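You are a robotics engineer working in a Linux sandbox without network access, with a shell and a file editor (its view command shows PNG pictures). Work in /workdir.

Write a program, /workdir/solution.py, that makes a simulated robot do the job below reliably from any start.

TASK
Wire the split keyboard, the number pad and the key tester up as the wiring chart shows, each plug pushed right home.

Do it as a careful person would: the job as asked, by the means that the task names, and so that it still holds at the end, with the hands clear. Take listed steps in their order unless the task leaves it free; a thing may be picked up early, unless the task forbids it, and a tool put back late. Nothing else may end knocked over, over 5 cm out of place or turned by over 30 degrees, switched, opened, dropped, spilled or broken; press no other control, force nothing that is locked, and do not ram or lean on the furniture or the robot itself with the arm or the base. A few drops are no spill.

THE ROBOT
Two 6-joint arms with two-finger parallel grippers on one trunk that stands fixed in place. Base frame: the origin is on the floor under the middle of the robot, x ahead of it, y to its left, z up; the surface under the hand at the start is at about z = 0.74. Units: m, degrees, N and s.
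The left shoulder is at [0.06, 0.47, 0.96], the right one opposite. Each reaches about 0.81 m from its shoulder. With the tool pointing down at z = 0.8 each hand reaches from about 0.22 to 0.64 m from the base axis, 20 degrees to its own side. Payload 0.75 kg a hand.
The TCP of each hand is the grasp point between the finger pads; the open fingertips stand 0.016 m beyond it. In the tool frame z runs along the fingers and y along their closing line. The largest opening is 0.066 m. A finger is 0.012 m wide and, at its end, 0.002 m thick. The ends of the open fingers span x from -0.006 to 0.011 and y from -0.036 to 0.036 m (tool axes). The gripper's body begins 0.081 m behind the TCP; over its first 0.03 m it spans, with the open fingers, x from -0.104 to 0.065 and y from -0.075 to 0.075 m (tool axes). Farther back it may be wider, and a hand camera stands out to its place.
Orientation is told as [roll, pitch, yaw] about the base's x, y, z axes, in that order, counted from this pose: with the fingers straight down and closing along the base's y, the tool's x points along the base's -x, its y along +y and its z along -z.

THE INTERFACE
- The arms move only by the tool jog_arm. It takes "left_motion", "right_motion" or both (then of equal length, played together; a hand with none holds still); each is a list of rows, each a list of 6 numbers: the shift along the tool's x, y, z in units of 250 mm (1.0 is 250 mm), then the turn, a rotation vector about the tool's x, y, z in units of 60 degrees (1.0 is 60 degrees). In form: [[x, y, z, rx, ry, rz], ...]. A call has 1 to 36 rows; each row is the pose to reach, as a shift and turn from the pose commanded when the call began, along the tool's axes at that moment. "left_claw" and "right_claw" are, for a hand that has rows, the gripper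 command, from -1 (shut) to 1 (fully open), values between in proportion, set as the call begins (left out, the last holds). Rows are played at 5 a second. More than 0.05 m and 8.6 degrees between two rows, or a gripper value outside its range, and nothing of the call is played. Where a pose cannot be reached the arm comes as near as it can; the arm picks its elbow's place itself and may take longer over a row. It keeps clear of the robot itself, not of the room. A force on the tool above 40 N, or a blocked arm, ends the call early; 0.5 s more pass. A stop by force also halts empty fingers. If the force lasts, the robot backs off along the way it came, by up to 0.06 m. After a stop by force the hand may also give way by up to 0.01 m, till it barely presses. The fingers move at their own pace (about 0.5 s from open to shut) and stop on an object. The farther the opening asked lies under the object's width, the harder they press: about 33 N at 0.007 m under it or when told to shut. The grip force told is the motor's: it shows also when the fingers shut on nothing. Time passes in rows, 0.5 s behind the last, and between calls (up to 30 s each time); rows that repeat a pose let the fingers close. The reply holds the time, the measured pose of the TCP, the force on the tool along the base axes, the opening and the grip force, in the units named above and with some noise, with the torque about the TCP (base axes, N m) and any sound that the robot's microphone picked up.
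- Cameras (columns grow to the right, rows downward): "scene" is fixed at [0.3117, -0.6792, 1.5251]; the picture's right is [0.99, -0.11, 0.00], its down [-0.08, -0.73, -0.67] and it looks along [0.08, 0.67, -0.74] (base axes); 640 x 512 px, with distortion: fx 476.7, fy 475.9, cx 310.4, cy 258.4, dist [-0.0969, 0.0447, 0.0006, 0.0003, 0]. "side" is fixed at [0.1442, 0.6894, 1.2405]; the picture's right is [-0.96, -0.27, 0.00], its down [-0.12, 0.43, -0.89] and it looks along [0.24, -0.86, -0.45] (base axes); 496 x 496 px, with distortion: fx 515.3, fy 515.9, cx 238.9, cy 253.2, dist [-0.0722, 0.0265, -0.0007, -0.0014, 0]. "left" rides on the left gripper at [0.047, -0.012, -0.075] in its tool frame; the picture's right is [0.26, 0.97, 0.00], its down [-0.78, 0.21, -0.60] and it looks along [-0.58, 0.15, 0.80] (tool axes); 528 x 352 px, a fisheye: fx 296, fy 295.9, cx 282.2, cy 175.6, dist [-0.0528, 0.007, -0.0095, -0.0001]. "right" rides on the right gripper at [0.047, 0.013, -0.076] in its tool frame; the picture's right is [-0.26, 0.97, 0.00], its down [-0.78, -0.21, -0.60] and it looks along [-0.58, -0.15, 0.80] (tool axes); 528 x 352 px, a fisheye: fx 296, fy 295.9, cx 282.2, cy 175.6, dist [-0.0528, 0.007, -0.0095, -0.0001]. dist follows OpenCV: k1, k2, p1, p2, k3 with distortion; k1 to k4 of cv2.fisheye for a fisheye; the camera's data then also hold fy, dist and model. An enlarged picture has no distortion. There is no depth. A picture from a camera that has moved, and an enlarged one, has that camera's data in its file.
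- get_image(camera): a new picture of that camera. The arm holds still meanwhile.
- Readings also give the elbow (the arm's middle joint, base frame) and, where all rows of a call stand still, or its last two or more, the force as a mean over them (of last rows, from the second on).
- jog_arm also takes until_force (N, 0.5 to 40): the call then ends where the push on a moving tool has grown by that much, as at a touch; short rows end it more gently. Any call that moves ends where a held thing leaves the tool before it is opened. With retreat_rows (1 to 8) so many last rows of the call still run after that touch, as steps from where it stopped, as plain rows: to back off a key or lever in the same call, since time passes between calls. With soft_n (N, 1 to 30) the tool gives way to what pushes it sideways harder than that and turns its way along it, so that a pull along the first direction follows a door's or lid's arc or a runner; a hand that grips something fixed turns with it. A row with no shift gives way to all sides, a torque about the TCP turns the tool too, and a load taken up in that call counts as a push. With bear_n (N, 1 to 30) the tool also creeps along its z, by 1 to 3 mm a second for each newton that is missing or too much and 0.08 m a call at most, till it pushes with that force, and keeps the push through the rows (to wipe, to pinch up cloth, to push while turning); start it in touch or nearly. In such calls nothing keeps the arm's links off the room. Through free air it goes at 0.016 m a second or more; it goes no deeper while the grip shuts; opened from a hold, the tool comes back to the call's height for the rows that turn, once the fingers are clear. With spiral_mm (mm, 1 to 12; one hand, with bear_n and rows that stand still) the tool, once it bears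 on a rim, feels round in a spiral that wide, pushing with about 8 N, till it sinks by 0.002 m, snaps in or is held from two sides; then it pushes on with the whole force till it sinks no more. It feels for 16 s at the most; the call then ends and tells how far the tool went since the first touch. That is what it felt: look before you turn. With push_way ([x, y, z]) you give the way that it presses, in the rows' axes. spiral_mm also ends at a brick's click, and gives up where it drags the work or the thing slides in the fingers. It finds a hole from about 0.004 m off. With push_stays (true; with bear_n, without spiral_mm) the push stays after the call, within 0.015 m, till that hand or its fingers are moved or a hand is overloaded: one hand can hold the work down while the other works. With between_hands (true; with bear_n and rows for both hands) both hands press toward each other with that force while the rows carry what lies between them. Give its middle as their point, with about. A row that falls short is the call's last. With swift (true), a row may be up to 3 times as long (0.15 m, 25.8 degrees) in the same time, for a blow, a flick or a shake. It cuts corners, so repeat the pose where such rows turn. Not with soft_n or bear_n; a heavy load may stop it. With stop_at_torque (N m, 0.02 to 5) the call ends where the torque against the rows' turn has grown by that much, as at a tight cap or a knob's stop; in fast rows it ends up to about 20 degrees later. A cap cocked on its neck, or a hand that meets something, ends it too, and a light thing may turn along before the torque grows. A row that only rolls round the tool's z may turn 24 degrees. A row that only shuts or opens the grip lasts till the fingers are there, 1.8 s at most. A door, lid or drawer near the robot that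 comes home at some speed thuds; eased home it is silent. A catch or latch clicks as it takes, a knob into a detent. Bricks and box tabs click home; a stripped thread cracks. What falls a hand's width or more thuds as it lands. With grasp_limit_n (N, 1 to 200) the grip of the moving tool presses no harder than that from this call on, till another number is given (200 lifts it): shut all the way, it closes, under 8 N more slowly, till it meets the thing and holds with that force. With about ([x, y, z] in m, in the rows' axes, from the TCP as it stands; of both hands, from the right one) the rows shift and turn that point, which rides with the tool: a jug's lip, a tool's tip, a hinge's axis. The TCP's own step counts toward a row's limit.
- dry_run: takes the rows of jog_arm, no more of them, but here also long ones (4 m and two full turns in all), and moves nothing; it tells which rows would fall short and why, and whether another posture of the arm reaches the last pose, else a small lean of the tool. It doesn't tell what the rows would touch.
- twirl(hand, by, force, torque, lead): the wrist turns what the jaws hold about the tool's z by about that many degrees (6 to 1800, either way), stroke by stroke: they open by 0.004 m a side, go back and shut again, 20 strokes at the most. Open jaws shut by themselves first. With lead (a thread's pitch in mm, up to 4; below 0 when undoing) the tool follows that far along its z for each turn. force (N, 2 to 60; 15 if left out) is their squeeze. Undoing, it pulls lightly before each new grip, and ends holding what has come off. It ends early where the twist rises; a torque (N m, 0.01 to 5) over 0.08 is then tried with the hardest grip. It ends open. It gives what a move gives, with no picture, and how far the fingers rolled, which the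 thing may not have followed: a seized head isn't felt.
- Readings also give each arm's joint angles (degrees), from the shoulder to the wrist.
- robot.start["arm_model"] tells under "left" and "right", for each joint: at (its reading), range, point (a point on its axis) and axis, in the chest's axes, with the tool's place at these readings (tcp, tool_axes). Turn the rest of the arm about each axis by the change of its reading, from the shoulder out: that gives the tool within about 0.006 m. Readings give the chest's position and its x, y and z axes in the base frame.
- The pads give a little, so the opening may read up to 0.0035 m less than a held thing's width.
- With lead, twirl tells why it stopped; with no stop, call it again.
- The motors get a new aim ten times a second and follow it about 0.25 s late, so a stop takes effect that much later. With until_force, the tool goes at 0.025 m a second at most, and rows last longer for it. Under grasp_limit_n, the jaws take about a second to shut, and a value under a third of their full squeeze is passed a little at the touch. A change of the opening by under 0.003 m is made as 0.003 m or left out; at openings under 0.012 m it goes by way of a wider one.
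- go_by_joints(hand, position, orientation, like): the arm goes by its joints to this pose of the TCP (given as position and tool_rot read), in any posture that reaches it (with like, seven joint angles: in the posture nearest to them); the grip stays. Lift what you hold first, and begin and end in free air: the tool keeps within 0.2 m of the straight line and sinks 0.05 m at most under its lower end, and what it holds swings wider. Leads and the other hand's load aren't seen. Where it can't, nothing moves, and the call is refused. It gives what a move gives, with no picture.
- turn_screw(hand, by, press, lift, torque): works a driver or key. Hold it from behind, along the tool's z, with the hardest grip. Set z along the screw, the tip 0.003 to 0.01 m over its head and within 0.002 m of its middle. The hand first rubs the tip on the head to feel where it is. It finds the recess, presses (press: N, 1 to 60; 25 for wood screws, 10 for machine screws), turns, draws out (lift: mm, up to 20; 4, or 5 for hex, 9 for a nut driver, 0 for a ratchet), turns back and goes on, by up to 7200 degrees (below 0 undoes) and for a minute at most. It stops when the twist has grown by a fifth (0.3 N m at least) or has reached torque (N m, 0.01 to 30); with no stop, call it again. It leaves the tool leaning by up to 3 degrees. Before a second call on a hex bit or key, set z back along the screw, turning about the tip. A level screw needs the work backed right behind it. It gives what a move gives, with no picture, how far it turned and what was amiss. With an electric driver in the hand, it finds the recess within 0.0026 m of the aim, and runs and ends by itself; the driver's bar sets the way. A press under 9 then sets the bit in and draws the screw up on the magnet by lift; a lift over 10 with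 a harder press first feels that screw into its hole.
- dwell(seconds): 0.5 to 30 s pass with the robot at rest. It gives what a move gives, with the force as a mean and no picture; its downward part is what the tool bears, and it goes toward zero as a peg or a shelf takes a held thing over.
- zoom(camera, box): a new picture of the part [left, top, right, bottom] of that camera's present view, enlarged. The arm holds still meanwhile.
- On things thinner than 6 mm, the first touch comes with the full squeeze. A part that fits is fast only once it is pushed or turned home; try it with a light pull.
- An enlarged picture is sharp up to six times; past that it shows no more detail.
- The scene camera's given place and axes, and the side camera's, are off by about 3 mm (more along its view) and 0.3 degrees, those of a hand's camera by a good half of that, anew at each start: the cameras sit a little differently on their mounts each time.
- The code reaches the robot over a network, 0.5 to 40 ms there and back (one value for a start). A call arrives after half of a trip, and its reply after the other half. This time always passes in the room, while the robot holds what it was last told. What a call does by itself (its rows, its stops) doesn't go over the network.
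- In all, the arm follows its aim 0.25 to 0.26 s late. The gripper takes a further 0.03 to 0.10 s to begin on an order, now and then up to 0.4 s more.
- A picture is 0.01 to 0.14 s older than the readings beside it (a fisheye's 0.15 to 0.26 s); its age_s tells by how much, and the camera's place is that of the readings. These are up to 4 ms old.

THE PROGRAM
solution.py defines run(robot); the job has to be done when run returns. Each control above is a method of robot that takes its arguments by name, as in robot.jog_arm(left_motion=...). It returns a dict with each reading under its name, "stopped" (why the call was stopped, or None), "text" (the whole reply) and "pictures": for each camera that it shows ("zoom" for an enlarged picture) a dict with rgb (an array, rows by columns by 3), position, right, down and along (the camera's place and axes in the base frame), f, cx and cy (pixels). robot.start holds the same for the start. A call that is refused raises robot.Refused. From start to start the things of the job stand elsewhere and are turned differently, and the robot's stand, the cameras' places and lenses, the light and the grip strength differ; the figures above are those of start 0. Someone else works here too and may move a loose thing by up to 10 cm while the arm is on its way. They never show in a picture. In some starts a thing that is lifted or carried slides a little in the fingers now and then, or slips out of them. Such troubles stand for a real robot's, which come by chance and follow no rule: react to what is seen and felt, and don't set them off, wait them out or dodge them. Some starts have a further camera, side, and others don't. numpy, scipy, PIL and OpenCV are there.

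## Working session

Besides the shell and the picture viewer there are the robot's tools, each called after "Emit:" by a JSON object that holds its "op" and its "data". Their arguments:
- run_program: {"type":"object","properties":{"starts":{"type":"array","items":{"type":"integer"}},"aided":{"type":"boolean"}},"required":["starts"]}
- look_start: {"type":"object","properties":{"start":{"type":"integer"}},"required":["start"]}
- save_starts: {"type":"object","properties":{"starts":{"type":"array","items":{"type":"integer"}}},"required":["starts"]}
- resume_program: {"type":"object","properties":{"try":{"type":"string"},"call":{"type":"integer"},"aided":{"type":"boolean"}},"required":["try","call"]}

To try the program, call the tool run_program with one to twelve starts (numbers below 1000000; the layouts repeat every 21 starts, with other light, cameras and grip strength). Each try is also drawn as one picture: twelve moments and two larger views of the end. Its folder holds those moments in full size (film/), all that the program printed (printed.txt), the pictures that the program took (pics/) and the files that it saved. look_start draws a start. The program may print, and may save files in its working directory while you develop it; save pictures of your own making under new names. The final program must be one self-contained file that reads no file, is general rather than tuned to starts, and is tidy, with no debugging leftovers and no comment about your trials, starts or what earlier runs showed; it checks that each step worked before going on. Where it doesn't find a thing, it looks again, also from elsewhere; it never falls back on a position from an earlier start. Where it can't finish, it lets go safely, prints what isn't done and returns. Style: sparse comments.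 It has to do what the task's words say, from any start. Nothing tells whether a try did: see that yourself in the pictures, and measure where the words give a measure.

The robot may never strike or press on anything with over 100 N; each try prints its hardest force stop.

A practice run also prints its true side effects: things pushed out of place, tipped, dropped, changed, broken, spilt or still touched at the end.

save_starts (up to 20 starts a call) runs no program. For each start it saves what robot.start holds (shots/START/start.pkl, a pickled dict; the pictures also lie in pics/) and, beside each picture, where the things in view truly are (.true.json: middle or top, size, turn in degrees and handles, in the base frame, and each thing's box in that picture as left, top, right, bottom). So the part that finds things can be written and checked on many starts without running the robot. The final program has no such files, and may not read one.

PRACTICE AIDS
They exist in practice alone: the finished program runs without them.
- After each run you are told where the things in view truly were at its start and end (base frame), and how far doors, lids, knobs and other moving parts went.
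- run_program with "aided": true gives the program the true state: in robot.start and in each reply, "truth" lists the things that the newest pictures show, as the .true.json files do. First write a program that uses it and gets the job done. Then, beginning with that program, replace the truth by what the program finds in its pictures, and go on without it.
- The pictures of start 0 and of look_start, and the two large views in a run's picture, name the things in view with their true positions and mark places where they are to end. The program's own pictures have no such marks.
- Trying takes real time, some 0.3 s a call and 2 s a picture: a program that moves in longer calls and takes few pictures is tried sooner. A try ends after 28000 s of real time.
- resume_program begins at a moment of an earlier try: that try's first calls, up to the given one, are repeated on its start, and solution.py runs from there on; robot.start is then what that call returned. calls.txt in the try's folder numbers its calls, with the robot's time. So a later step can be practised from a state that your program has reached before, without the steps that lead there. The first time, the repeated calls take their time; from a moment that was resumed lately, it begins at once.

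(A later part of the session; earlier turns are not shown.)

```bash
cd /workdir && sed -n 1,400p src/60_job.py
```

```text
# The row of devices from left to right: half width, height, and the sockets' labels, kinds and places (mm).
DEVICES = {'power pack': (30, 66, [('OUT', 'barrel', 0)]),
           'key tester': (65, 55, [('POWER', 'barrel', 42), ('USB 1', 'usb_a', 0), ('USB 2', 'usb_a', -42)]),
           'number pad': (44, 41, [('USB', 'usb_c', 0)]),
           'main half': (65, 41, [('USB', 'usb_c', 35), ('LINK', 'jack', -40)]),
           'second half': (65, 41, [('LINK', 'jack', 40)])}
CHART = {'power pack OUT': 'red', 'key tester POWER': 'red', 'key tester USB 1': 'blue', 'main half USB': 'blue',
         'key tester USB 2': 'yellow', 'number pad USB': 'yellow', 'main half LINK': 'green', 'second half LINK': 'green'}
PITCHES = range(0, -41, -4)
NO_FORCE = np.zeros(3)
CARRY_HEIGHT = TABLE + 0.048
EMPTY, STARTED, HOME = range(3)
SEATED = np.vstack([np.insert(patch(-26, 0, -6, 6, 4), 2, 5, 1), np.insert(patch(-50, -26, 0, 0, 4), 2, 2, 1)]) * MM
# Ways in which a plug may have moved in the fingers: along, up (mm) and tilted (degrees).
SLIPS = [(0, 0, 0), (0, 0, -12), (0, 0, 12), (4, 0, 0), (-4, 0, 0), (0, -4, 0), (4, 0, -12), (-4, 0, 12),
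         (0, 0, -24), (0, 0, 24), (8, 0, 0), (-8, 0, 0), (-12, 0, 0), (12, 0, 0), (0, -5, 20), (0, -5, -20)]


class Setback(Exception):
    """A step did not work; the hand lets go and the job is planned anew."""


class Socket:
    def __init__(self, device, label, kind, offset):
        self.device, self.name, self.kind, self.offset = device, f'{device} {label}', kind, offset * MM
        self.colour, self.pin = CHART[self.name], PINS[kind][0] * MM
        self.sort = (self.colour, kind)
        self.pose, self.state, self.shortfall, self.tries, self.pushes = None, EMPTY, 0.0, 0, 0

    def face(self):
        """The middle of the device's front, at the table."""
        return self.pose @ shift(0, -self.offset, -SOCKET_HEIGHTS[self.kind])


def grasp_of(kind, pitch, flipped=False, clearance=1.2 * MM):
    """The tool in a plug's frame, with the fingertips so far above the plug's underside."""
    R = tool_axes(pitch, 180 * flipped)
    back = 13.5 + (0 if flipped else 0.35 * max(0, pitch + 12))
    tips = np.c_[FINGER[:2, 0], [0, 0], FINGER[:2, 1]] * MM
    drop = ((PAD - tips) @ R.T)[:, 2].max()
    return frame(R, np.array([-back * MM, 0, drop - BODIES[kind][2] / 2 * MM + clearance]) - R @ PAD)


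def stance(plug):
    """A plug's pose, leaning only as far as the fingers need to follow it; level where it stands on edge."""
    roll, pitch, yaw = angles(plug.pose)
    roll = np.sign(roll) * np.clip(abs(roll) - 7, 0, 26) * (abs(roll) < 42 or plug.kind in ROUND)
    return frame(euler(roll, np.sign(pitch) * np.clip(abs(pitch) - 4, 0, 14), yaw), plug.pose[:3, 3])


def landing(grasp, opening, strands):
    """Where along a plug the fingers can come down with the least of other cables caught, and how much that is."""
    caught = {offset: in_fingers(shift(offset) @ grasp, opening, strands).sum() for offset in np.arange(-30, 13, 6) * MM}
    offset = min(caught, key=lambda offset: caught[offset] + abs(offset) / MM)
    return offset, caught[offset]


def distance_to(point, corners):
    corners = np.array(corners)[:, :2]
    line = corners[:-1] + np.linspace(0, 1, 20)[:, None, None] * np.diff(corners, axis=0)
    return norm(line - point[:2], axis=-1).min()


class Wiring:
    def __init__(self, robot):
        self.rig = Rig(robot)
        self.arms, self.look = self.rig.arms, self.rig.look
        self.sockets = [Socket(device, *entry) for device, (_, _, entries) in DEVICES.items() for entry in entries]
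        self.surveyed, self.squared, self.rounds, self.snaps, self.pops = False, set(), 0, 0, 0
        self.loose, self.clutter, self.held, self.fumbles = [], np.zeros((0, 2)), None, Counter()

    def having(self, *states):
        return [socket for socket in self.sockets if socket.state in states]

    # Getting about

    def rise(self, arm, height=TABLE + 0.09):
        T = arm.pose()
        if T[2, 3] < height - 0.02:
            arm.step(shift(-0.004, 0, height - T[2, 3]) @ T, force=NO_FORCE, rest=0)

    def travel(self, arm, goal):
        """Takes an empty hand to a goal, over the top of the cables."""
        for other in self.arms:
            if other is not arm:
                self.park(other)
        self.rise(arm)
        if not arm.anchored:
            arm.anchor(shift(z=0.03) @ arm.reading())
        here, via = arm.pose(), []
        if norm(here[:2, 3] - goal[:2, 3]) > 0.03:
            via = [shift(z=max(0.01, TABLE + 0.075 - goal[2, 3])) @ goal]
        if not arm.step(goal, via, claw=WIDE_OPEN):
            raise Setback('the hand was stopped on its way')

    def park(self, arm):
        goal = frame(tool_axes(5), [0.32, arm.sign * 0.36, TABLE + 0.26])
        if norm(arm.pose()[:3, 3] - goal[:3, 3]) > 0.04:
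            self.rise(arm)
            arm.step(goal, claw=WIDE_OPEN, rest=1)

    def easiest(self, goal_at):
        """The arm and the pitch that reach goal_at(pitch) best."""
        cost, k, pitch = min((arm.strain(goal_at(pitch)) + ((pitch + 16) / 12)**2, k, pitch)
                             for k, arm in enumerate(self.arms) for pitch in PITCHES[3:])
        if cost == np.inf:
            return self.arms[int(goal_at(0)[1, 3] < 0)], PITCHES[-1]
        return self.arms[k], pitch

    def obstructed(self, tool, opening):
        """Whether the hand would meet the table, a device or a plug that is in."""
        points = carry(tool, hand_points(opening))
        for socket in self.sockets:
            half_width, height, _ = DEVICES[socket.device]
            x, y, z = carry(inv(socket.face()), points).T / MM
            if ((x > -1.5) & (np.abs(y) < half_width + 8) & (z < height + 8)).any():
                return True
            if socket.state != EMPTY and in_fingers(tool, opening, carry(socket.pose, SEATED), True).any():
                return True
        return points[:len(HAND), 2].min() < TABLE + 0.008

    # Sockets

    def sockets_in(self, arm, view, T, depth, half_width, half_height):
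        """The empty sockets about T. They stand upright, which tells the hand's true tilt."""
        found = find_sockets(view, T, depth, half_width, half_height)
        if found:
            weight = 1 if view.scale(T) > 4 else 0.6
            tilt = np.mean([turn_of(level(S)[:3, :3] @ S[:3, :3].T) for _, S in found], 0)
            arm.twist = turned(weight * tilt) @ arm.twist
        found = [(kind, level(arm.pose() @ inv(view.tool) @ S)) for kind, S in found]
        log('  sockets', *['%s %s %.1f' % (k, S[:3, 3] * 1e3, heading(S)) for k, S in found], angles(arm.twist))
        return found

    def survey(self):
        """Looks along the row till every empty socket is found."""
        found, wanted = [], self.having(EMPTY)
        for x, z, first in ((0.36, 0.83, 0.37), (0.39, 0.82, 0.41), (0.33, 0.83, 0.39), (0.27, 0.83, 0.45)):
            for arm in self.arms:
                for y in arm.sign * np.arange(first, 0, -0.085):
                    self.travel(arm, frame(tool_axes(-8), [x, y, z]))
                    T = shift(x + 0.15, y, TABLE + 0.021)
                    view = self.look(arm, box_points(T, -56, 56, 78, 27))
                    for kind, S in self.sockets_in(arm, view, T, 56, 68, 22):
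                        found = [(k, other) for k, other in found if norm(other[:2, 3] - S[:2, 3]) > 0.026] + [(kind, S)]
            found.sort(key=lambda item: -item[1][1, 3])
            if [kind for kind, _ in found] == [socket.kind for socket in wanted]:
                for socket, (_, S) in zip(wanted, found):
                    if socket.pose is not None:
                        self.move_device(socket, S)
                    socket.pose = S
                self.surveyed = True
                return
        self.surveyed = all(socket.pose is not None for socket in self.sockets)
        raise Setback('not all sockets were found')

    def viewpoint(self, socket, pitch, ahead=0.0, aside=0.0, up=0.0):
        R = tool_axes(pitch, heading(socket.pose))
        height = 0.05 - SOCKET_HEIGHTS[socket.kind] + up
        return frame(R, carry(socket.pose, [ahead - 0.035, aside, height]) - R @ PAD)

    def move_device(self, socket, S):
        """Takes S as the socket's pose, and its neighbours along."""
        if socket.pose[0, 3] - S[0, 3] > 0.014 or abs(heading(S) - heading(socket.pose)) > 6:
            self.squared.discard(socket.device)
        change = S @ inv(socket.pose)
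        for other in self.sockets:
            if other.device == socket.device:
                other.pose = level(change @ other.pose)

    def see_empty(self, arm, view, socket):
        for kind, S in self.sockets_in(arm, view, socket.pose, 14, 22, 14):
            if kind == socket.kind and abs(S[1, 3] - socket.pose[1, 3]) < 0.021:
                self.move_device(socket, S)
                return True
        return False

    def locate(self, arm, socket, pitch):
        """Measures an empty socket from near by, with the hand that will work on it."""
        for offset in ((0, 0, 0), (0, 0.018, 0.012), (0.015, -0.018, 0.025), (0.02, 0, 0.005)):
            self.travel(arm, self.viewpoint(socket, pitch, *offset))
            if self.see_empty(arm, self.look(arm, box_points(socket.pose, -12, 12, 32, 19)), socket):
                return
        if self.examine(socket) is None:
            self.surveyed = False
        raise Setback(f'{socket.name} is not as it was')

    def square(self, socket):
        """Slides a device back against the rail, which then holds it against the plugs."""
        corner = np.array([FINGER[0, 0], 0, FINGER[0, 1]]) * MM

        def tool_at(pitch, x):
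            R, (_, y, z) = tool_axes(pitch), socket.face()[:3, 3]
            return frame(R, [x, y + 0.008 * np.sign(y) * (abs(y) < 0.04), z + 0.019] - R @ corner)

        rail = max(other.face()[0, 3] for other in self.sockets)
        arm, pitch = self.easiest(lambda pitch: tool_at(pitch, rail))
        self.locate(arm, socket, pitch)
        x = socket.face()[0, 3]
        arm.step(tool_at(pitch, x - 0.016), [shift(z=0.03) @ tool_at(pitch, x - 0.016)], claw=0.038)
        arm.step(tool_at(pitch, x - 0.008))
        force, x = 0, carry(arm.pose(), corner)[0]
        for _ in range(50):
            pushed = arm.step(tool_at(pitch, x + 0.004), force=force * EYE[0], rest=2)
            before, x = x, carry(arm.pose(), corner)[0]
            log('  square', force, carry(arm.pose(), corner) * 1e3, np.array(arm.value('contact_force')))
            stuck = x - before < 0.0015
            if not pushed or (stuck and (force >= 17 or arm.value('contact_force')[0] < -27)):
                break
            force += 3.5 * stuck
        arm.step(tool_at(pitch, x - 0.02), [arm.pose()], force=NO_FORCE, rest=0)
        self.move_device(socket, shift(x, *socket.face()[1:3, 3]) @ inv(socket.face()) @ socket.pose)
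        self.locate(arm, socket, pitch)
        self.squared.add(socket.device)

    def examine(self, socket):
        """Looks whether a socket is empty or its plug home or standing out; None where nothing could be told."""
        arm, pitch = self.easiest(lambda pitch: self.viewpoint(socket, pitch, 0.018))
        allowed, shortfalls = (1.15 if socket.kind in ROUND else 0.85) * MM, []
        for aside, up in ((0, 0), (0.015, 0.015), (-0.015, 0.015), (0, 0.03)):
            self.travel(arm, self.viewpoint(socket, pitch, 0.018, aside, up))
            view = self.look(arm, box_points(socket.pose, -45, 6, 22, 12))
            shortfall = self.measure_shortfall(view, socket)
            if shortfall is not None:
                shortfalls.append(shortfall)
                if len(shortfalls) == 2 or not allowed - 0.2 * MM < shortfall < 2.5 * MM:
                    break
            elif not shortfalls and self.see_empty(arm, view, socket):
                socket.state = EMPTY
                return EMPTY
        if not shortfalls:
            return None
        socket.shortfall = np.mean(shortfalls)
        socket.state = HOME if socket.shortfall < allowed else STARTED
        return socket.state

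    def measure_shortfall(self, view, socket):
        """How far the plug in a socket stands out from being home; None where no plug shows in it."""
        place = socket.pose[:3, 3]
        floor = Floor(view, place[:2] - [0.07, 0.035], place[:2] + [0.012, 0.035], place[2])
        places = [T[:3, 3] for _, T in floor.candidates(socket.colour) if norm(T[:3, 3] - place) < 0.025] + [place]
        starts = [frame(euler(yaw=heading(socket.pose)), p) @ shift(x) for x in (0, -0.005, 0.005) for p in places]
        P, share = best_fit(view, starts, socket.sort, spread(6, 4), 3)
        if share < 0.45:
            return None
        hidden = view.hidden.copy()
        for cloud in (body_points(socket.kind), pin_points(socket.kind) * [0.2, 1, 1]):
            view.hide(view.pixels(cloud, P), 0.4 * view.scale(P))
        fits = [fit_socket(view, P @ shift(x), None, spread(2, 1), 1.2) for x in np.arange(0, socket.pin, 2 * MM)]
        S, plate = max(fits, key=lambda fit: fit[1] + likeness(view, fit[0], socket.kind)[0])
        match, view.hidden = likeness(view, S, socket.kind)[0], hidden
        front, eye = carry(inv(S), [P[:3, 3], view.pose[:3, 3]])
        on_axis = front + (eye - front) * front[2] / (front[2] - eye[2])
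        log('  check', socket.name, '%.2f %.2f %.2f' % (share, plate, match), front * 1e3, on_axis * 1e3)
        if plate < 0.6 or match < 0.6 or abs(front[2]) > 4 * MM or abs(on_axis[1]) > 2 * MM:
            return None
        socket.pose = frame(socket.pose[:3, :3], S[:3, 3])
        return -on_axis[0]

    # Loose plugs

    def plugs_in(self, view, low, high, wanted, leeway, height=TABLE + 5 * MM):
        floor = Floor(view, low, high, height)
        plugs = find_plugs(view, floor, wanted, leeway)
        for socket in self.having(HOME):
            spot = view.pixels([-13 * MM, 0, 0], socket.pose)
            plugs = [plug for plug in plugs if plug.colour != socket.colour
                     or norm(view.pixels(plug.middle()) - spot) > 24 * view.scale(socket.pose)]
        return floor, plugs

    def sweep(self):
        """Looks over the table for the plugs that are still loose."""
        wanted = [socket.sort for socket in self.having(EMPTY)]
        known = np.array([plug.middle()[1] for plug in self.loose if plug.sort in wanted] or [0.4])
        front = max(socket.pose[0, 3] for socket in self.sockets)
        rows = sorted(np.arange(0.36, -0.37, -0.18), key=lambda y: np.abs(known - y).min() > 0.11)
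        seen, self.clutter = [], np.zeros((0, 2))
        for y, x, height in [(y, 0.32, 0.26) for y in rows] + [(y, 0.35, 0.19) for y in np.arange(0.45, -0.46, -0.18)]:
            arm = self.arms[int(y < 0)]
            self.travel(arm, frame(tool_axes(5), [x, y + 0.02 * (self.rounds % 3 - 1), TABLE + height]))
            view = self.look(arm, box_points(shift(front, y, TABLE), 250 - front / MM, 0, 115, 0))
            floor, plugs = self.plugs_in(view, (0.21, y - 0.14), (front + 0.008, y + 0.14), wanted,
                                         spread([6, 6, 4], [3, 3, 12]))
            self.clutter = np.vstack([self.clutter, floor.points[floor.coloured][::5]])
            seen += plugs
            self.loose = []
            for plug in sorted(seen, key=lambda plug: -plug.quality):
                same = [other for other in self.loose if other.colour == plug.colour]
                if (sum(other.kind == plug.kind for other in same) < wanted.count(plug.sort)
                        and all(norm(other.middle() - plug.middle()) > 0.018 for other in same)):
                    self.loose.append(plug)
            if sum(plug.quality > 2.05 for plug in self.loose) == len(wanted):
                break

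    def refind(self, arm, plug, radius, leeway):
        """Measures a plug anew; gives the view and the plug's pose, or None."""
        middle = plug.middle()
        view = self.look(arm, box_points(shift(*middle), -radius - 8, radius, radius, 0))
        reach = (radius + 30) * MM
        _, plugs = self.plugs_in(view, middle[:2] - reach, middle[:2] + reach, [plug.sort], leeway, middle[2])
        plugs = [other for other in plugs if norm(other.middle() - middle) < radius * MM]
        if not plugs:
            return None
        plug.pose = max(plugs, key=lambda other: other.quality - 10 * norm(other.middle() - middle)).pose
        return view, plug.pose

    def fumble(self, plug, what):
        """Counts a failed grasp. After one, the plug is taken higher up; after two, it is pulled away by its cord."""
        self.fumbles[plug.sort] += 1
        return Setback(f'the {plug.colour} plug {what}')

    def hover(self, arm, plug, grasp):
        """Brings the open fingers over a plug; gives the far and the near sighting of it."""
        for x, y, z in ((0.008, 0.04, -0.075), (0.015, 0, -0.1), (0.015, -0.03, -0.08)):
            above = level(plug.pose) @ grasp @ shift(x, arm.sign * y, z)
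            self.travel(arm, above if arm.strain(above) < np.inf else level(plug.pose) @ grasp @ shift(z=z))
            far = self.refind(arm, plug, 45, spread([6, 6, 8], [4, 4, 12]))
            if far:
                break
        else:
            raise self.fumble(plug, 'is not where it was')
        for _ in range(3):
            before = level(plug.pose)
            arm.step(shift(z=0.028) @ before @ grasp, [shift(z=0.045) @ before @ grasp], claw=0.044)
            leeway = spread(6, [5, 5, 12])
            near = self.refind(arm, plug, 24, leeway) or self.refind(arm, plug, 40, leeway)
            if not near:
                raise self.fumble(plug, 'does not show from near by')
            if (np.abs(gap(before, level(plug.pose))) < spread(8, 6)).all():
                break
        return far, near

    def close_on(self, arm, start, goal, opening):
        """Lowers the fingers at start, slides them over the table to goal and shuts them; gives the width held."""
        arm.step(shift(z=0.024) @ start, claw=opening)
        for up in (0.014, 0.006):
            arm.nudge(PAD, carry(start, PAD) + up * UP, learn=up > 0.01)
        way = carry(goal, PAD) - carry(start, PAD)
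        for part in np.linspace(0, 1, 2 + int(norm(way) / 0.012)) if norm(way) > MM else ():
            arm.nudge(PAD, carry(start, PAD) + part * way + 1.5 * MM * UP, learn=False)
        arm.nudge(PAD, carry(goal, PAD), learn=False)
        miss = carry(arm.pose(), PAD) - carry(goal, PAD)
        log('  down', miss * 1e3, np.array(arm.value('contact_force')))
        if miss[2] > 1.2 * MM:
            arm.step(arm.pose(), force=NO_FORCE, rest=1)
        arm.grip(0)
        log('  grip', '%.1f' % (arm.value('width') * 1e3), arm.value('grip_force'))
        return arm.value('width') + PAD_GIVE

    def grasp(self, arm, plug, pitch, flipped=False):
        """Closes the fingers on a plug. Tells whether they hold it by its sides, and whether a cable lies across it."""
        width = BODIES[plug.kind][1] * MM
        opening, clearance = width + 0.009, (4.3 if self.fumbles[plug.sort] % 2 else 1.2) * MM
        grasp = grasp_of(plug.kind, pitch, flipped, clearance)
        strands = find_strands(plug, self.hover(arm, plug, grasp))
        offset, caught = landing(grasp, opening, strands)
        log('  strands', len(strands), offset * 1e3, caught, angles(plug.pose))
        if caught > 200 and self.fumbles[plug.sort] < 2:
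            self.fumbles[plug.sort] = 1
            raise self.fumble(plug, 'lies under a cable')
        goal, roll = stance(plug) @ grasp, angles(plug.pose)[0]
        floor = carry(plug.pose, body_points(plug.kind))[:, 2].min() + 0.7 * MM
        goal = goal @ shift(z=min(0, carry(goal, hand_points(opening))[:, 2].min() - floor))
        start = shift(*level(plug.pose)[:3, 0] * offset) @ goal
        held = self.close_on(arm, goal if self.obstructed(start, opening) else start, goal, opening)
        square = abs(held - width) < 1.0 * MM
        if not square and (abs(roll) < 15 or not 0.007 < held < width + 0.003):
            self.let_go(arm)
            raise self.fumble(plug, 'was not gripped cleanly')
        plug.in_hand = inv(arm.pose()) @ stance(plug)
        plug.in_hand[1, 3] = arm.finger_offset
        if held < width - 1.0 * MM:
            # Held on edge: it is to be let go rolled over, a little above the table.
            plug.in_hand = plug.in_hand @ inv(frame(euler(-38 * np.sign(roll)), 0.012 * UP))
        return square, offset < -MM

    def lift(self, arm, plug, back):
        """Draws what is held back along the table and raises it."""
        start = shift(*back + 0.004 * UP) @ arm.pose()
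        arm.step(shift(-0.008, 0, max(0.016, CARRY_HEIGHT - 0.004 - plug.pose[2, 3])) @ start,
                 [start] if norm(back) else [], force=NO_FORCE, pace=0.015)
        if not arm.anchored:
            arm.anchor(shift(z=0.02) @ arm.reading())

    def pick(self, arm, plug, socket, pitch, flipped=False):
        square, from_under = self.grasp(arm, plug, pitch, flipped)
        self.held, self.fumbles[plug.sort] = (arm, plug, socket), 0
        self.lift(arm, plug, level(plug.pose)[:3, 0] * -0.025 * from_under)
        return square

    def pinches(self, arm, view, plug):
        """Tool poses that take a plug's cord, as (cost, pose, the cord's way to the plug)."""
        floor = Floor(view, plug.middle()[:2] - 0.13, plug.middle()[:2] + 0.13, TABLE + 3 * MM)
        marks = np.insert(floor.points[floor.coloured], 2, floor.height, 1)
        for T in floor.cord_of(plug)[1:]:
            x, y, _ = carry(inv(T), marks).T / MM
            crowd = ((np.abs(x) < 11) & (np.abs(y) > 4) & (np.abs(y) < 15)).sum()
            for pitch, flipped in product((0, -8, -16, -24), (0, 1)):
```

```bash
cd /workdir && sed -n 400,760p src/60_job.py
```

```text
            for pitch, flipped in product((0, -8, -16, -24), (0, 1)):
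                R = tool_axes(pitch, heading(T) + 180 * flipped)
                tool = frame(R, T[:3, 3] - R @ [2.5 * MM, 0, 16 * MM] - MM * UP)
                cost = crowd / 10 + norm(T[:3, 3] - plug.middle()) / 0.03 + self.hold_cost(arm, tool, 0.02)
                if cost < np.inf:
                    yield cost, tool, T[:3, 0]

    def drag(self, plug, socket):
        """Pulls a plug out of a tight place by its cord."""
        log('DRAG', plug.colour)
        x, y, _ = plug.middle()
        arm = self.arms[int(y + 0.03 * (-1)**socket.tries < 0)]
        above = frame(tool_axes(-6), [min(x - 0.06, 0.41), y, TABLE + 0.12])
        self.fumbles[plug.sort] += 1
        for radius in (85, 70):
            self.travel(arm, above)
            sighting = self.refind(arm, plug, radius, spread(8, [4, 4, 12]))
            pinches = list(self.pinches(arm, sighting[0], plug)) if sighting else []
            if not pinches:
                raise Setback(f'the {plug.colour} cord cannot be taken')
            cost, tool, way = min(pinches, key=lambda pinch: pinch[0])
            log('  pinch', '%.1f' % cost, tool[:3, 3] * 1e3, angles(tool @ frame(FINGERS_DOWN)))
            above = tool @ shift(z=-0.055)
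        if not 0.002 < self.close_on(arm, tool, tool, 0.02) < 0.006:
            self.let_go(arm)
            raise Setback(f'the {plug.colour} cord was not gripped cleanly')
        plug.in_hand = inv(arm.pose()) @ level(plug.pose)
        self.held, self.fumbles[plug.sort] = (arm, plug, socket), 0
        self.lift(arm, plug, -0.04 * unit(way + EYE[0] * (1.1 - way[0])))
        self.put_down()

    def sight(self, arm, plug, socket=None, search=7):
        """Measures the plug in the fingers, and the socket through the gap between them."""
        if arm.value('width') < 0.005:
            self.let_go(arm)
            raise Setback(f'the {plug.colour} plug slipped out')
        H = plug.in_hand
        points = box_points(arm.pose() @ H, -34, PINS[plug.kind][0], 8, 5)
        view = self.look(arm, np.vstack([points, box_points(socket.pose, 0, 0, 8, 9)]) if socket else points)
        yaw = 180 * (H[0, 0] > 0)
        flat = frame(FINGERS_DOWN @ euler(0, np.degrees(np.arctan2(H[2, 0], abs(H[0, 0]))), yaw), H[:3, 3])
        pivot = shift(*carry(inv(flat), PAD))
        starts = [view.tool @ flat @ pivot @ frame(euler(0, tilt), [x * MM, 0, z * MM]) @ inv(pivot) for x, z, tilt in SLIPS]
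        P, share = best_fit(view, starts, plug.sort, spread(3, [1, 8, 1]), 2.5)
        log('  hand', (inv(view.tool) @ P)[:3, 3] * 1e3, angles(FINGERS_DOWN @ (inv(view.tool) @ P)[:3, :3]), '%.2f' % share)
        if share < 0.4:
            raise Setback(f'the {plug.colour} plug does not sit in the fingers')
        plug.in_hand = H = inv(view.tool) @ P
        arm.finger_offset = float(np.clip(H[1, 3], -0.003, 0.003))
        if not socket:
            return False
        hide_fingers(view, arm.value('width'), arm.finger_offset, 0.4 * MM)
        for cloud in (body_points(plug.kind), pin_points(plug.kind)):
            view.hide(view.pixels(cloud, P), 0.5 * view.scale(P))
        for score, S in search_face(view, socket.pose, [socket.kind], search, search, (0,), 0.2)[:2]:
            S, share = fit_socket(view, S, socket.kind, spread(2.5, [0.5, 0.3, 1.5]), 1.0)
            log('  sock', (inv(socket.pose) @ S)[:3, 3] * 1e3, '%.2f %.2f' % (score, share), np.array(likeness(view, S, socket.kind)) * 100, 'TIP', carry(inv(S) @ P, [socket.pin, 0, 0]) * 1e3, angles(inv(S) @ P))
            if share > 0.7 and score > 0.6:
                socket.pose = S
                return True
        return False

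    def put_down(self):
        """Lays the held plug on the table, where it can be taken up again, and lets go."""
        arm, plug, socket = self.held
        plug.pose = arm.pose() @ plug.in_hand
        spot = self.free_spot(arm, plug, socket)
        if spot is None:
            spot = shift(0, 0, TABLE + 0.006 - plug.pose[2, 3]) @ shift(-0.03) @ plug.pose
        log('  lay', spot[:3, 3] * 1e3, heading(spot))
        tool = spot @ inv(plug.in_hand)
        arm.step(shift(z=0.003) @ tool, [shift(-0.012, 0, 0.01) @ arm.pose(), shift(z=CARRY_HEIGHT - spot[2, 3]) @ tool],
                 force=NO_FORCE, pace=0.02)
        plug.pose = spot
        self.let_go(arm)

    def let_go(self, arm):
        arm.grip(min(arm.value('width') + 0.011, WIDE_OPEN))
        self.held = None
        arm.step(shift(-0.003, 0, 0.035) @ arm.pose(), force=NO_FORCE, rest=0, pace=0.015)

    # Plugging in

    def tip(self, arm, plug, socket):
        """The pin's tip in the socket's frame."""
        return carry(inv(socket.pose) @ arm.pose() @ plug.in_hand, [socket.pin, 0, 0])

    def tool_for(self, plug, socket, depth):
        return socket.pose @ shift(depth - socket.pin) @ inv(plug.in_hand)

    def check_hold(self, arm, plug, socket):
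        tool = self.tool_for(plug, socket, socket.pin)
        x, _, z = carry(inv(socket.face()) @ tool, hand_points(arm.value('width'))).T
        overlap = SOCKET_HEIGHTS[plug.kind] + BODIES[plug.kind][2] / 2 * MM - z.min()
        if (arm.strain(tool) == np.inf or z.min() < 0.002 or ((x > -0.001) & (z < 0.072)).any()
                or overlap < (2.5 - 0.5 * socket.tries) * MM):
            raise Setback(f'the {plug.colour} plug sits badly in the fingers')

    def line_up(self, arm, plug, socket):
        """Brings the pin up to the hole, once the socket has shown past the plug."""
        seen = self.sight(arm, plug, socket, 10)
        for depth in (-0.013, -0.03, -0.02, -0.013):
            self.check_hold(arm, plug, socket)
            arm.step(self.tool_for(plug, socket, depth))
            seen = self.sight(arm, plug, socket, 7 if seen else 14) or seen
            if seen and depth == -0.013:
                break
        if not seen:
            raise Setback(f'{socket.name} does not show past the plug')
        arm.step(self.tool_for(plug, socket, -0.009))
        for depth in (-6.5, -4.5, -3.5, -3, -2.5):
            arm.nudge(carry(plug.in_hand, [socket.pin, 0, 0]), carry(socket.pose, [depth * MM, 0, 0]), learn=depth < -4)
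            if depth in (-6.5, -3.5):
                self.sight(arm, plug, socket, 3)
            tip = self.tip(arm, plug, socket)
            log('  glide', depth, tip * 1e3)
            if depth > -5 and np.abs(tip[1:]).max() < 0.8 * MM:
                break
        arm.nudge(carry(plug.in_hand, [socket.pin, 0, 0]), carry(socket.pose, [1.0 * MM, 0, 0]), learn=False)

    def enter(self, arm, plug, socket):
        """Steers the pin over the plate under a light push till it sinks in; gives that push, or None."""
        push, aside = 0.0, np.zeros(2)
        for _ in range(14):
            self.sight(arm, plug, socket, 4)
            depth, *miss = self.tip(arm, plug, socket) / MM
            log('  enter %.0f' % push, aside, np.r_[depth, miss], np.array(arm.value('contact_force')))
            if depth > 1.0 and norm(miss) < 3:
                return push
            if norm(miss) > 6 or push > 18:
                break
            off = np.abs(miss) > 0.5
            aside = np.where(off, aside * (aside * miss < 0) - np.clip(0.5 * np.array(miss), -1, 1), aside / 2)
            push += 3.0 if push < 3 or norm(miss) < 1.1 else 1.5 * (depth < -1.2) + 0.4
            arm.step(self.tool_for(plug, socket, (depth + 1.5) * MM), force=socket.pose[:3, :3] @ np.r_[push, aside])
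        return None

    def press(self, arm, plug, socket, push):
        """Pushes straight in, ever harder, till the plug snaps, and then once more."""
        for force in [force for force in (7, 11, 15, 18, 21, 24, 27, 30) if force > push]:
            depth, snapped = self.tip(arm, plug, socket)[0], self.rig.snaps > self.snaps
            if depth > socket.pin + 3 * MM:
                break
            push = push + 1.5 if snapped else force
            arm.step(self.tool_for(plug, socket, depth + (0.7 if snapped else 1.5) * MM), force=push * socket.pose[:3, 0])
            if snapped:
                break
        snapped = self.rig.snaps > self.snaps
        log('  pressed', '%d' % push, self.tip(arm, plug, socket) * 1e3, int(snapped))
        arm.step(arm.pose(), force=NO_FORCE, rest=1)
        if not snapped:
            self.sight(arm, plug, socket, 4)
        socket.shortfall = 0.0 if snapped else max(0.0, socket.pin - self.tip(arm, plug, socket)[0])
        socket.state = HOME if snapped else STARTED if socket.shortfall < socket.pin - 2 * MM else EMPTY

    def insert(self, arm, plug, socket):
        self.sight(arm, plug)
        self.check_hold(arm, plug, socket)
        before = self.tool_for(plug, socket, -0.022)
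        above = shift(-0.008, 0, CARRY_HEIGHT - TABLE - SOCKET_HEIGHTS[socket.kind]) @ before
        if not arm.step(before, [above], pace=0.025):
            raise Setback('the hand was stopped on its way')
        self.snaps = self.rig.snaps
        for _ in range(4):
            self.line_up(arm, plug, socket)
            push = self.enter(arm, plug, socket)
            if push is not None:
                self.press(arm, plug, socket, push)
            if socket.state != EMPTY:
                return self.let_go(arm)
            log('  missed')
            arm.step(shift(*socket.pose[:3, 0] * -0.016) @ arm.pose(), force=NO_FORCE)
        raise Setback(f'the plug did not go into {socket.name}')

    def push_again(self, socket):
        """Takes hold of a plug that stands out of its socket and pushes it home."""
        log('JOB again', socket.name, socket.shortfall * 1e3)
        socket.pushes += 1
        _, arm, pitch = min(self.ways(socket), key=lambda way: way[0])
        plug = Plug(*socket.sort, socket.pose @ shift(-socket.shortfall), 3)
        try:
            grasp = grasp_of(plug.kind, pitch)
            self.hover(arm, plug, grasp)
            goal = stance(plug) @ grasp
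            self.close_on(arm, goal, goal, BODIES[plug.kind][1] * MM + 0.009)
            plug.in_hand = inv(arm.pose()) @ stance(plug)
            self.sight(arm, plug)
            socket.pose = level(arm.pose() @ plug.in_hand) @ shift(socket.shortfall)
            self.snaps = self.rig.snaps
            self.press(arm, plug, socket, 0)
        finally:
            self.let_go(arm)
            self.examine(socket)

    # Planning

    def hold_cost(self, arm, tool, opening):
        return np.inf if self.obstructed(tool, opening) else arm.strain(tool) + 0.3 * arm.strain(shift(z=0.04) @ tool)

    def grasp_cost(self, arm, pose, kind, pitch, flipped=False):
        return self.hold_cost(arm, level(pose) @ grasp_of(kind, pitch, flipped), BODIES[kind][1] * MM + 0.009)

    def ways(self, socket):
        """The arms and pitches that can push a plug into this socket, as (cost, arm, pitch)."""
        liked = -16 + (0, -6, 5)[socket.tries % 3]
        ways = [(arm.strain(socket.pose @ grasp_of(socket.kind, pitch)) + ((pitch - liked) / 14)**2, arm, pitch)
                for arm in self.arms for pitch in PITCHES]
        ways = [way for way in ways if way[0] < np.inf]
        if not ways:
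            raise Setback(f'{socket.name} is out of reach')
        least = min(way[0] for way in ways)
        return [(cost - least, arm, pitch) for cost, arm, pitch in ways]

    def best_way(self, pose, socket, ways):
        return min(((cost + self.grasp_cost(arm, pose, socket.kind, pitch), arm, pitch) for cost, arm, pitch in ways),
                   key=lambda way: way[0])

    def blocks(self, pose, socket):
        x, y, _ = carry(inv(socket.pose) @ pose, np.outer([6, -13, -30], EYE[0]) * MM).T
        return SOCKET_HEIGHTS[socket.kind] < 0.02 and ((x > -0.058) & (np.abs(y) < 0.02)).any()

    def free_spot(self, arm, plug, socket):
        """A clear place to lay a held plug down, from which it can be plugged into its socket."""
        front = min(other.pose[0, 3] for other in self.sockets)
        ways, here, facing, spots = self.ways(socket), plug.middle(), heading(plug.pose), []
        yaws = (0, -40, 40) if abs(facing) < 90 else np.sign(facing) * np.array([0, 40, 80, 120])
        for back, aside, yaw in product((0.045, 0.07, 0.095, 0.12), np.arange(-0.2, 0.201, 0.02), yaws):
            middle = np.array([front - back - 0.013, here[1] + aside, TABLE + BODIES[plug.kind][2] / 2 * MM])
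            spot = frame(euler(yaw=yaw), middle) @ shift(0.013)
            crowd = (np.abs(self.clutter - middle[:2]) < [0.03, 0.022]).all(1).sum()
            cost = (5 * norm(middle - here) + 12 * abs(middle[1] - socket.pose[1, 3]) + min(crowd / 12, 4) + abs(yaw) / 20
                    + 4 * any(self.blocks(spot, other) for other in self.having(EMPTY)))
            if self.sockets[-1].pose[1, 3] - 0.08 < middle[1] < self.sockets[0].pose[1, 3]:
                spots.append((cost, spot))
        best = (np.inf, None)
        for cost, spot in sorted(spots, key=lambda item: item[0]):
            if cost < best[0]:
                cost += self.hold_cost(arm, spot @ inv(plug.in_hand), BODIES[plug.kind][1] * MM + 0.011)
            if cost < best[0]:
                best = min(best, (cost + 2 * min(self.best_way(spot, socket, ways)[0], 8), spot), key=lambda item: item[0])
        return best[1]

    def shift_plug(self, plug, socket):
        """Moves a plug to a better place on the table."""
        holds = [(self.grasp_cost(arm, plug.pose, plug.kind, pitch, flipped) + ((pitch + 16) / 16)**2 + 3 * flipped,
                  k, pitch, flipped) for k, arm in enumerate(self.arms) for pitch in PITCHES for flipped in (False, True)]
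        if min(holds)[0] == np.inf or self.fumbles[plug.sort] % 4 == 2:
            return self.drag(plug, socket)
        _, k, pitch, flipped = min(holds)
        log('SHIFT', plug.colour, k, pitch, flipped)
        self.pick(self.arms[k], plug, socket, pitch, flipped)
        self.put_down()

    def twin(self, socket):
        return next(other for other in self.sockets if other.colour == socket.colour and other is not socket)

    def hindrance(self, job, later, jobs):
        """What it costs to do a job before another: its cable is laid over the other's plug, or the like."""
        (socket, plug), (other_socket, other) = job, later
        trail = [carry(socket.pose, [-0.055, 0, 0]), *carry(plug.pose, [[-0.055, 0, 0], [-0.11, 0, 0]])]
        cord = carry(other.pose, [[-0.035, 0, 0], [-0.11, 0, 0]])
        far_end = dict(jobs).get(self.twin(other_socket), self.twin(other_socket))
        start, *ends = (thing.pose[1, 3] > socket.pose[1, 3] for thing in (other, other_socket, far_end))
        hooked = plug.colour != other.colour and start not in ends
        return (4 * max(0, 1 - distance_to(other.middle(), trail) / 0.04) + 6 * self.blocks(other.pose, socket)
                + max(0, 1 - distance_to(carry(other_socket.pose, [-0.04, 0, 0]), trail) / 0.03)
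                + 2 * max(0, 1 - distance_to(plug.middle(), cord) / 0.025) + 3 * hooked)

    def jobs(self):
        """The empty sockets, each with its loose plug."""
        jobs = []
        for socket in self.having(EMPTY):
            mates = [plug for plug in self.loose if plug.sort == socket.sort and all(plug is not job[1] for job in jobs)]
            side = (socket.pose - self.twin(socket).pose)[1, 3]
            if mates:
                jobs.append((socket, max(mates, key=lambda plug: plug.middle()[1] * side)))
        if not jobs:
            raise Setback('no loose plug was found')
        return jobs

    def next_job(self, jobs):
        """The first job of the order, cable by cable, that tangles the cables least."""
        hindrance = np.array([[self.hindrance(job, later, jobs) for later in jobs] for job in jobs])
        cables = [ends for ends in ([k for k, job in enumerate(jobs) if job[0].colour == colour] for colour in CABLES) if ends]
        orders = [sum(ends, ()) for row in permutations(cables) for ends in product(*map(permutations, row))]

        def cost(order):
            socket, plug = jobs[order[0]]
            waiting = sum(order.index(ends[0]) for ends in cables if len(ends) == 1)
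            return (np.triu(hindrance[np.ix_(order, order)], 1).sum() + 4 * min(waiting, 3) + 2 * socket.tries
                    + 3 * max(0, 2.2 - plug.quality) + 0.02 * order[0])

        return jobs[min(orders, key=cost)[0]]

    def plug_next(self):
        self.sweep()
        jobs = self.jobs()
        socket, plug = self.next_job(jobs)
        cost, arm, pitch = self.best_way(plug.pose, socket, self.ways(socket))
        blockers = [job for job in jobs if job[1] is not plug and self.blocks(job[1].pose, socket)]
        log('JOB', socket.name, plug.pose[:3, 3] * 1e3, angles(plug.pose), '%.2f' % plug.quality, arm.side, pitch, '%.1f' % cost, len(blockers))
        socket.tries += 1
        if blockers or cost > 6 + socket.tries or self.fumbles[plug.sort] % 4 == 2:
            self.shift_plug(*(blockers[0] if blockers else (socket, plug))[::-1])
            socket.tries -= 1
            return
        self.locate(arm, socket, pitch)
        if socket.device in self.squared:
            if not self.pick(arm, plug, socket, pitch):
                return self.put_down()
            self.insert(arm, plug, socket)
            self.loose.remove(plug)
            self.examine(socket)

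    def advance(self):
        """Does the next step; True once every plug has been seen home."""
        if not self.surveyed:
            self.survey()
        for device in DEVICES:
            empty = [socket for socket in self.having(EMPTY) if socket.device == device]
            if empty and device not in self.squared:
                self.square(min(empty, key=lambda socket: abs(socket.offset)))
        started = [socket for socket in self.having(STARTED) if socket.pushes < 3]
        if self.rig.pops > self.pops or not (started or self.having(EMPTY)):
            for socket in self.having(STARTED, HOME):
                self.examine(socket)
            self.pops = self.rig.pops
            return not self.having(EMPTY) and all(socket.pushes >= 3 for socket in self.having(STARTED))
        if started:
            self.push_again(started[0])
        else:
            self.plug_next()
        return False

    def run(self):
        for self.rounds in range(48):
            try:
                if self.advance():
                    return
            except Setback as setback:
                log('SETBACK', setback)
                if self.held:
                    self.put_down()

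    def withdraw(self):
        if self.held:
            self.put_down()
        for arm in self.arms:
            self.park(arm)


def run(robot):
    wiring = Wiring(robot)
    for step in (wiring.run, wiring.withdraw):
        try:
            step()
        except (Setback, robot.Refused) as problem:
            print('Stopped:', problem)
    for socket in wiring.having(EMPTY, STARTED):
        print(f'Not done: the {socket.colour} plug is not home in {socket.name}.')
```

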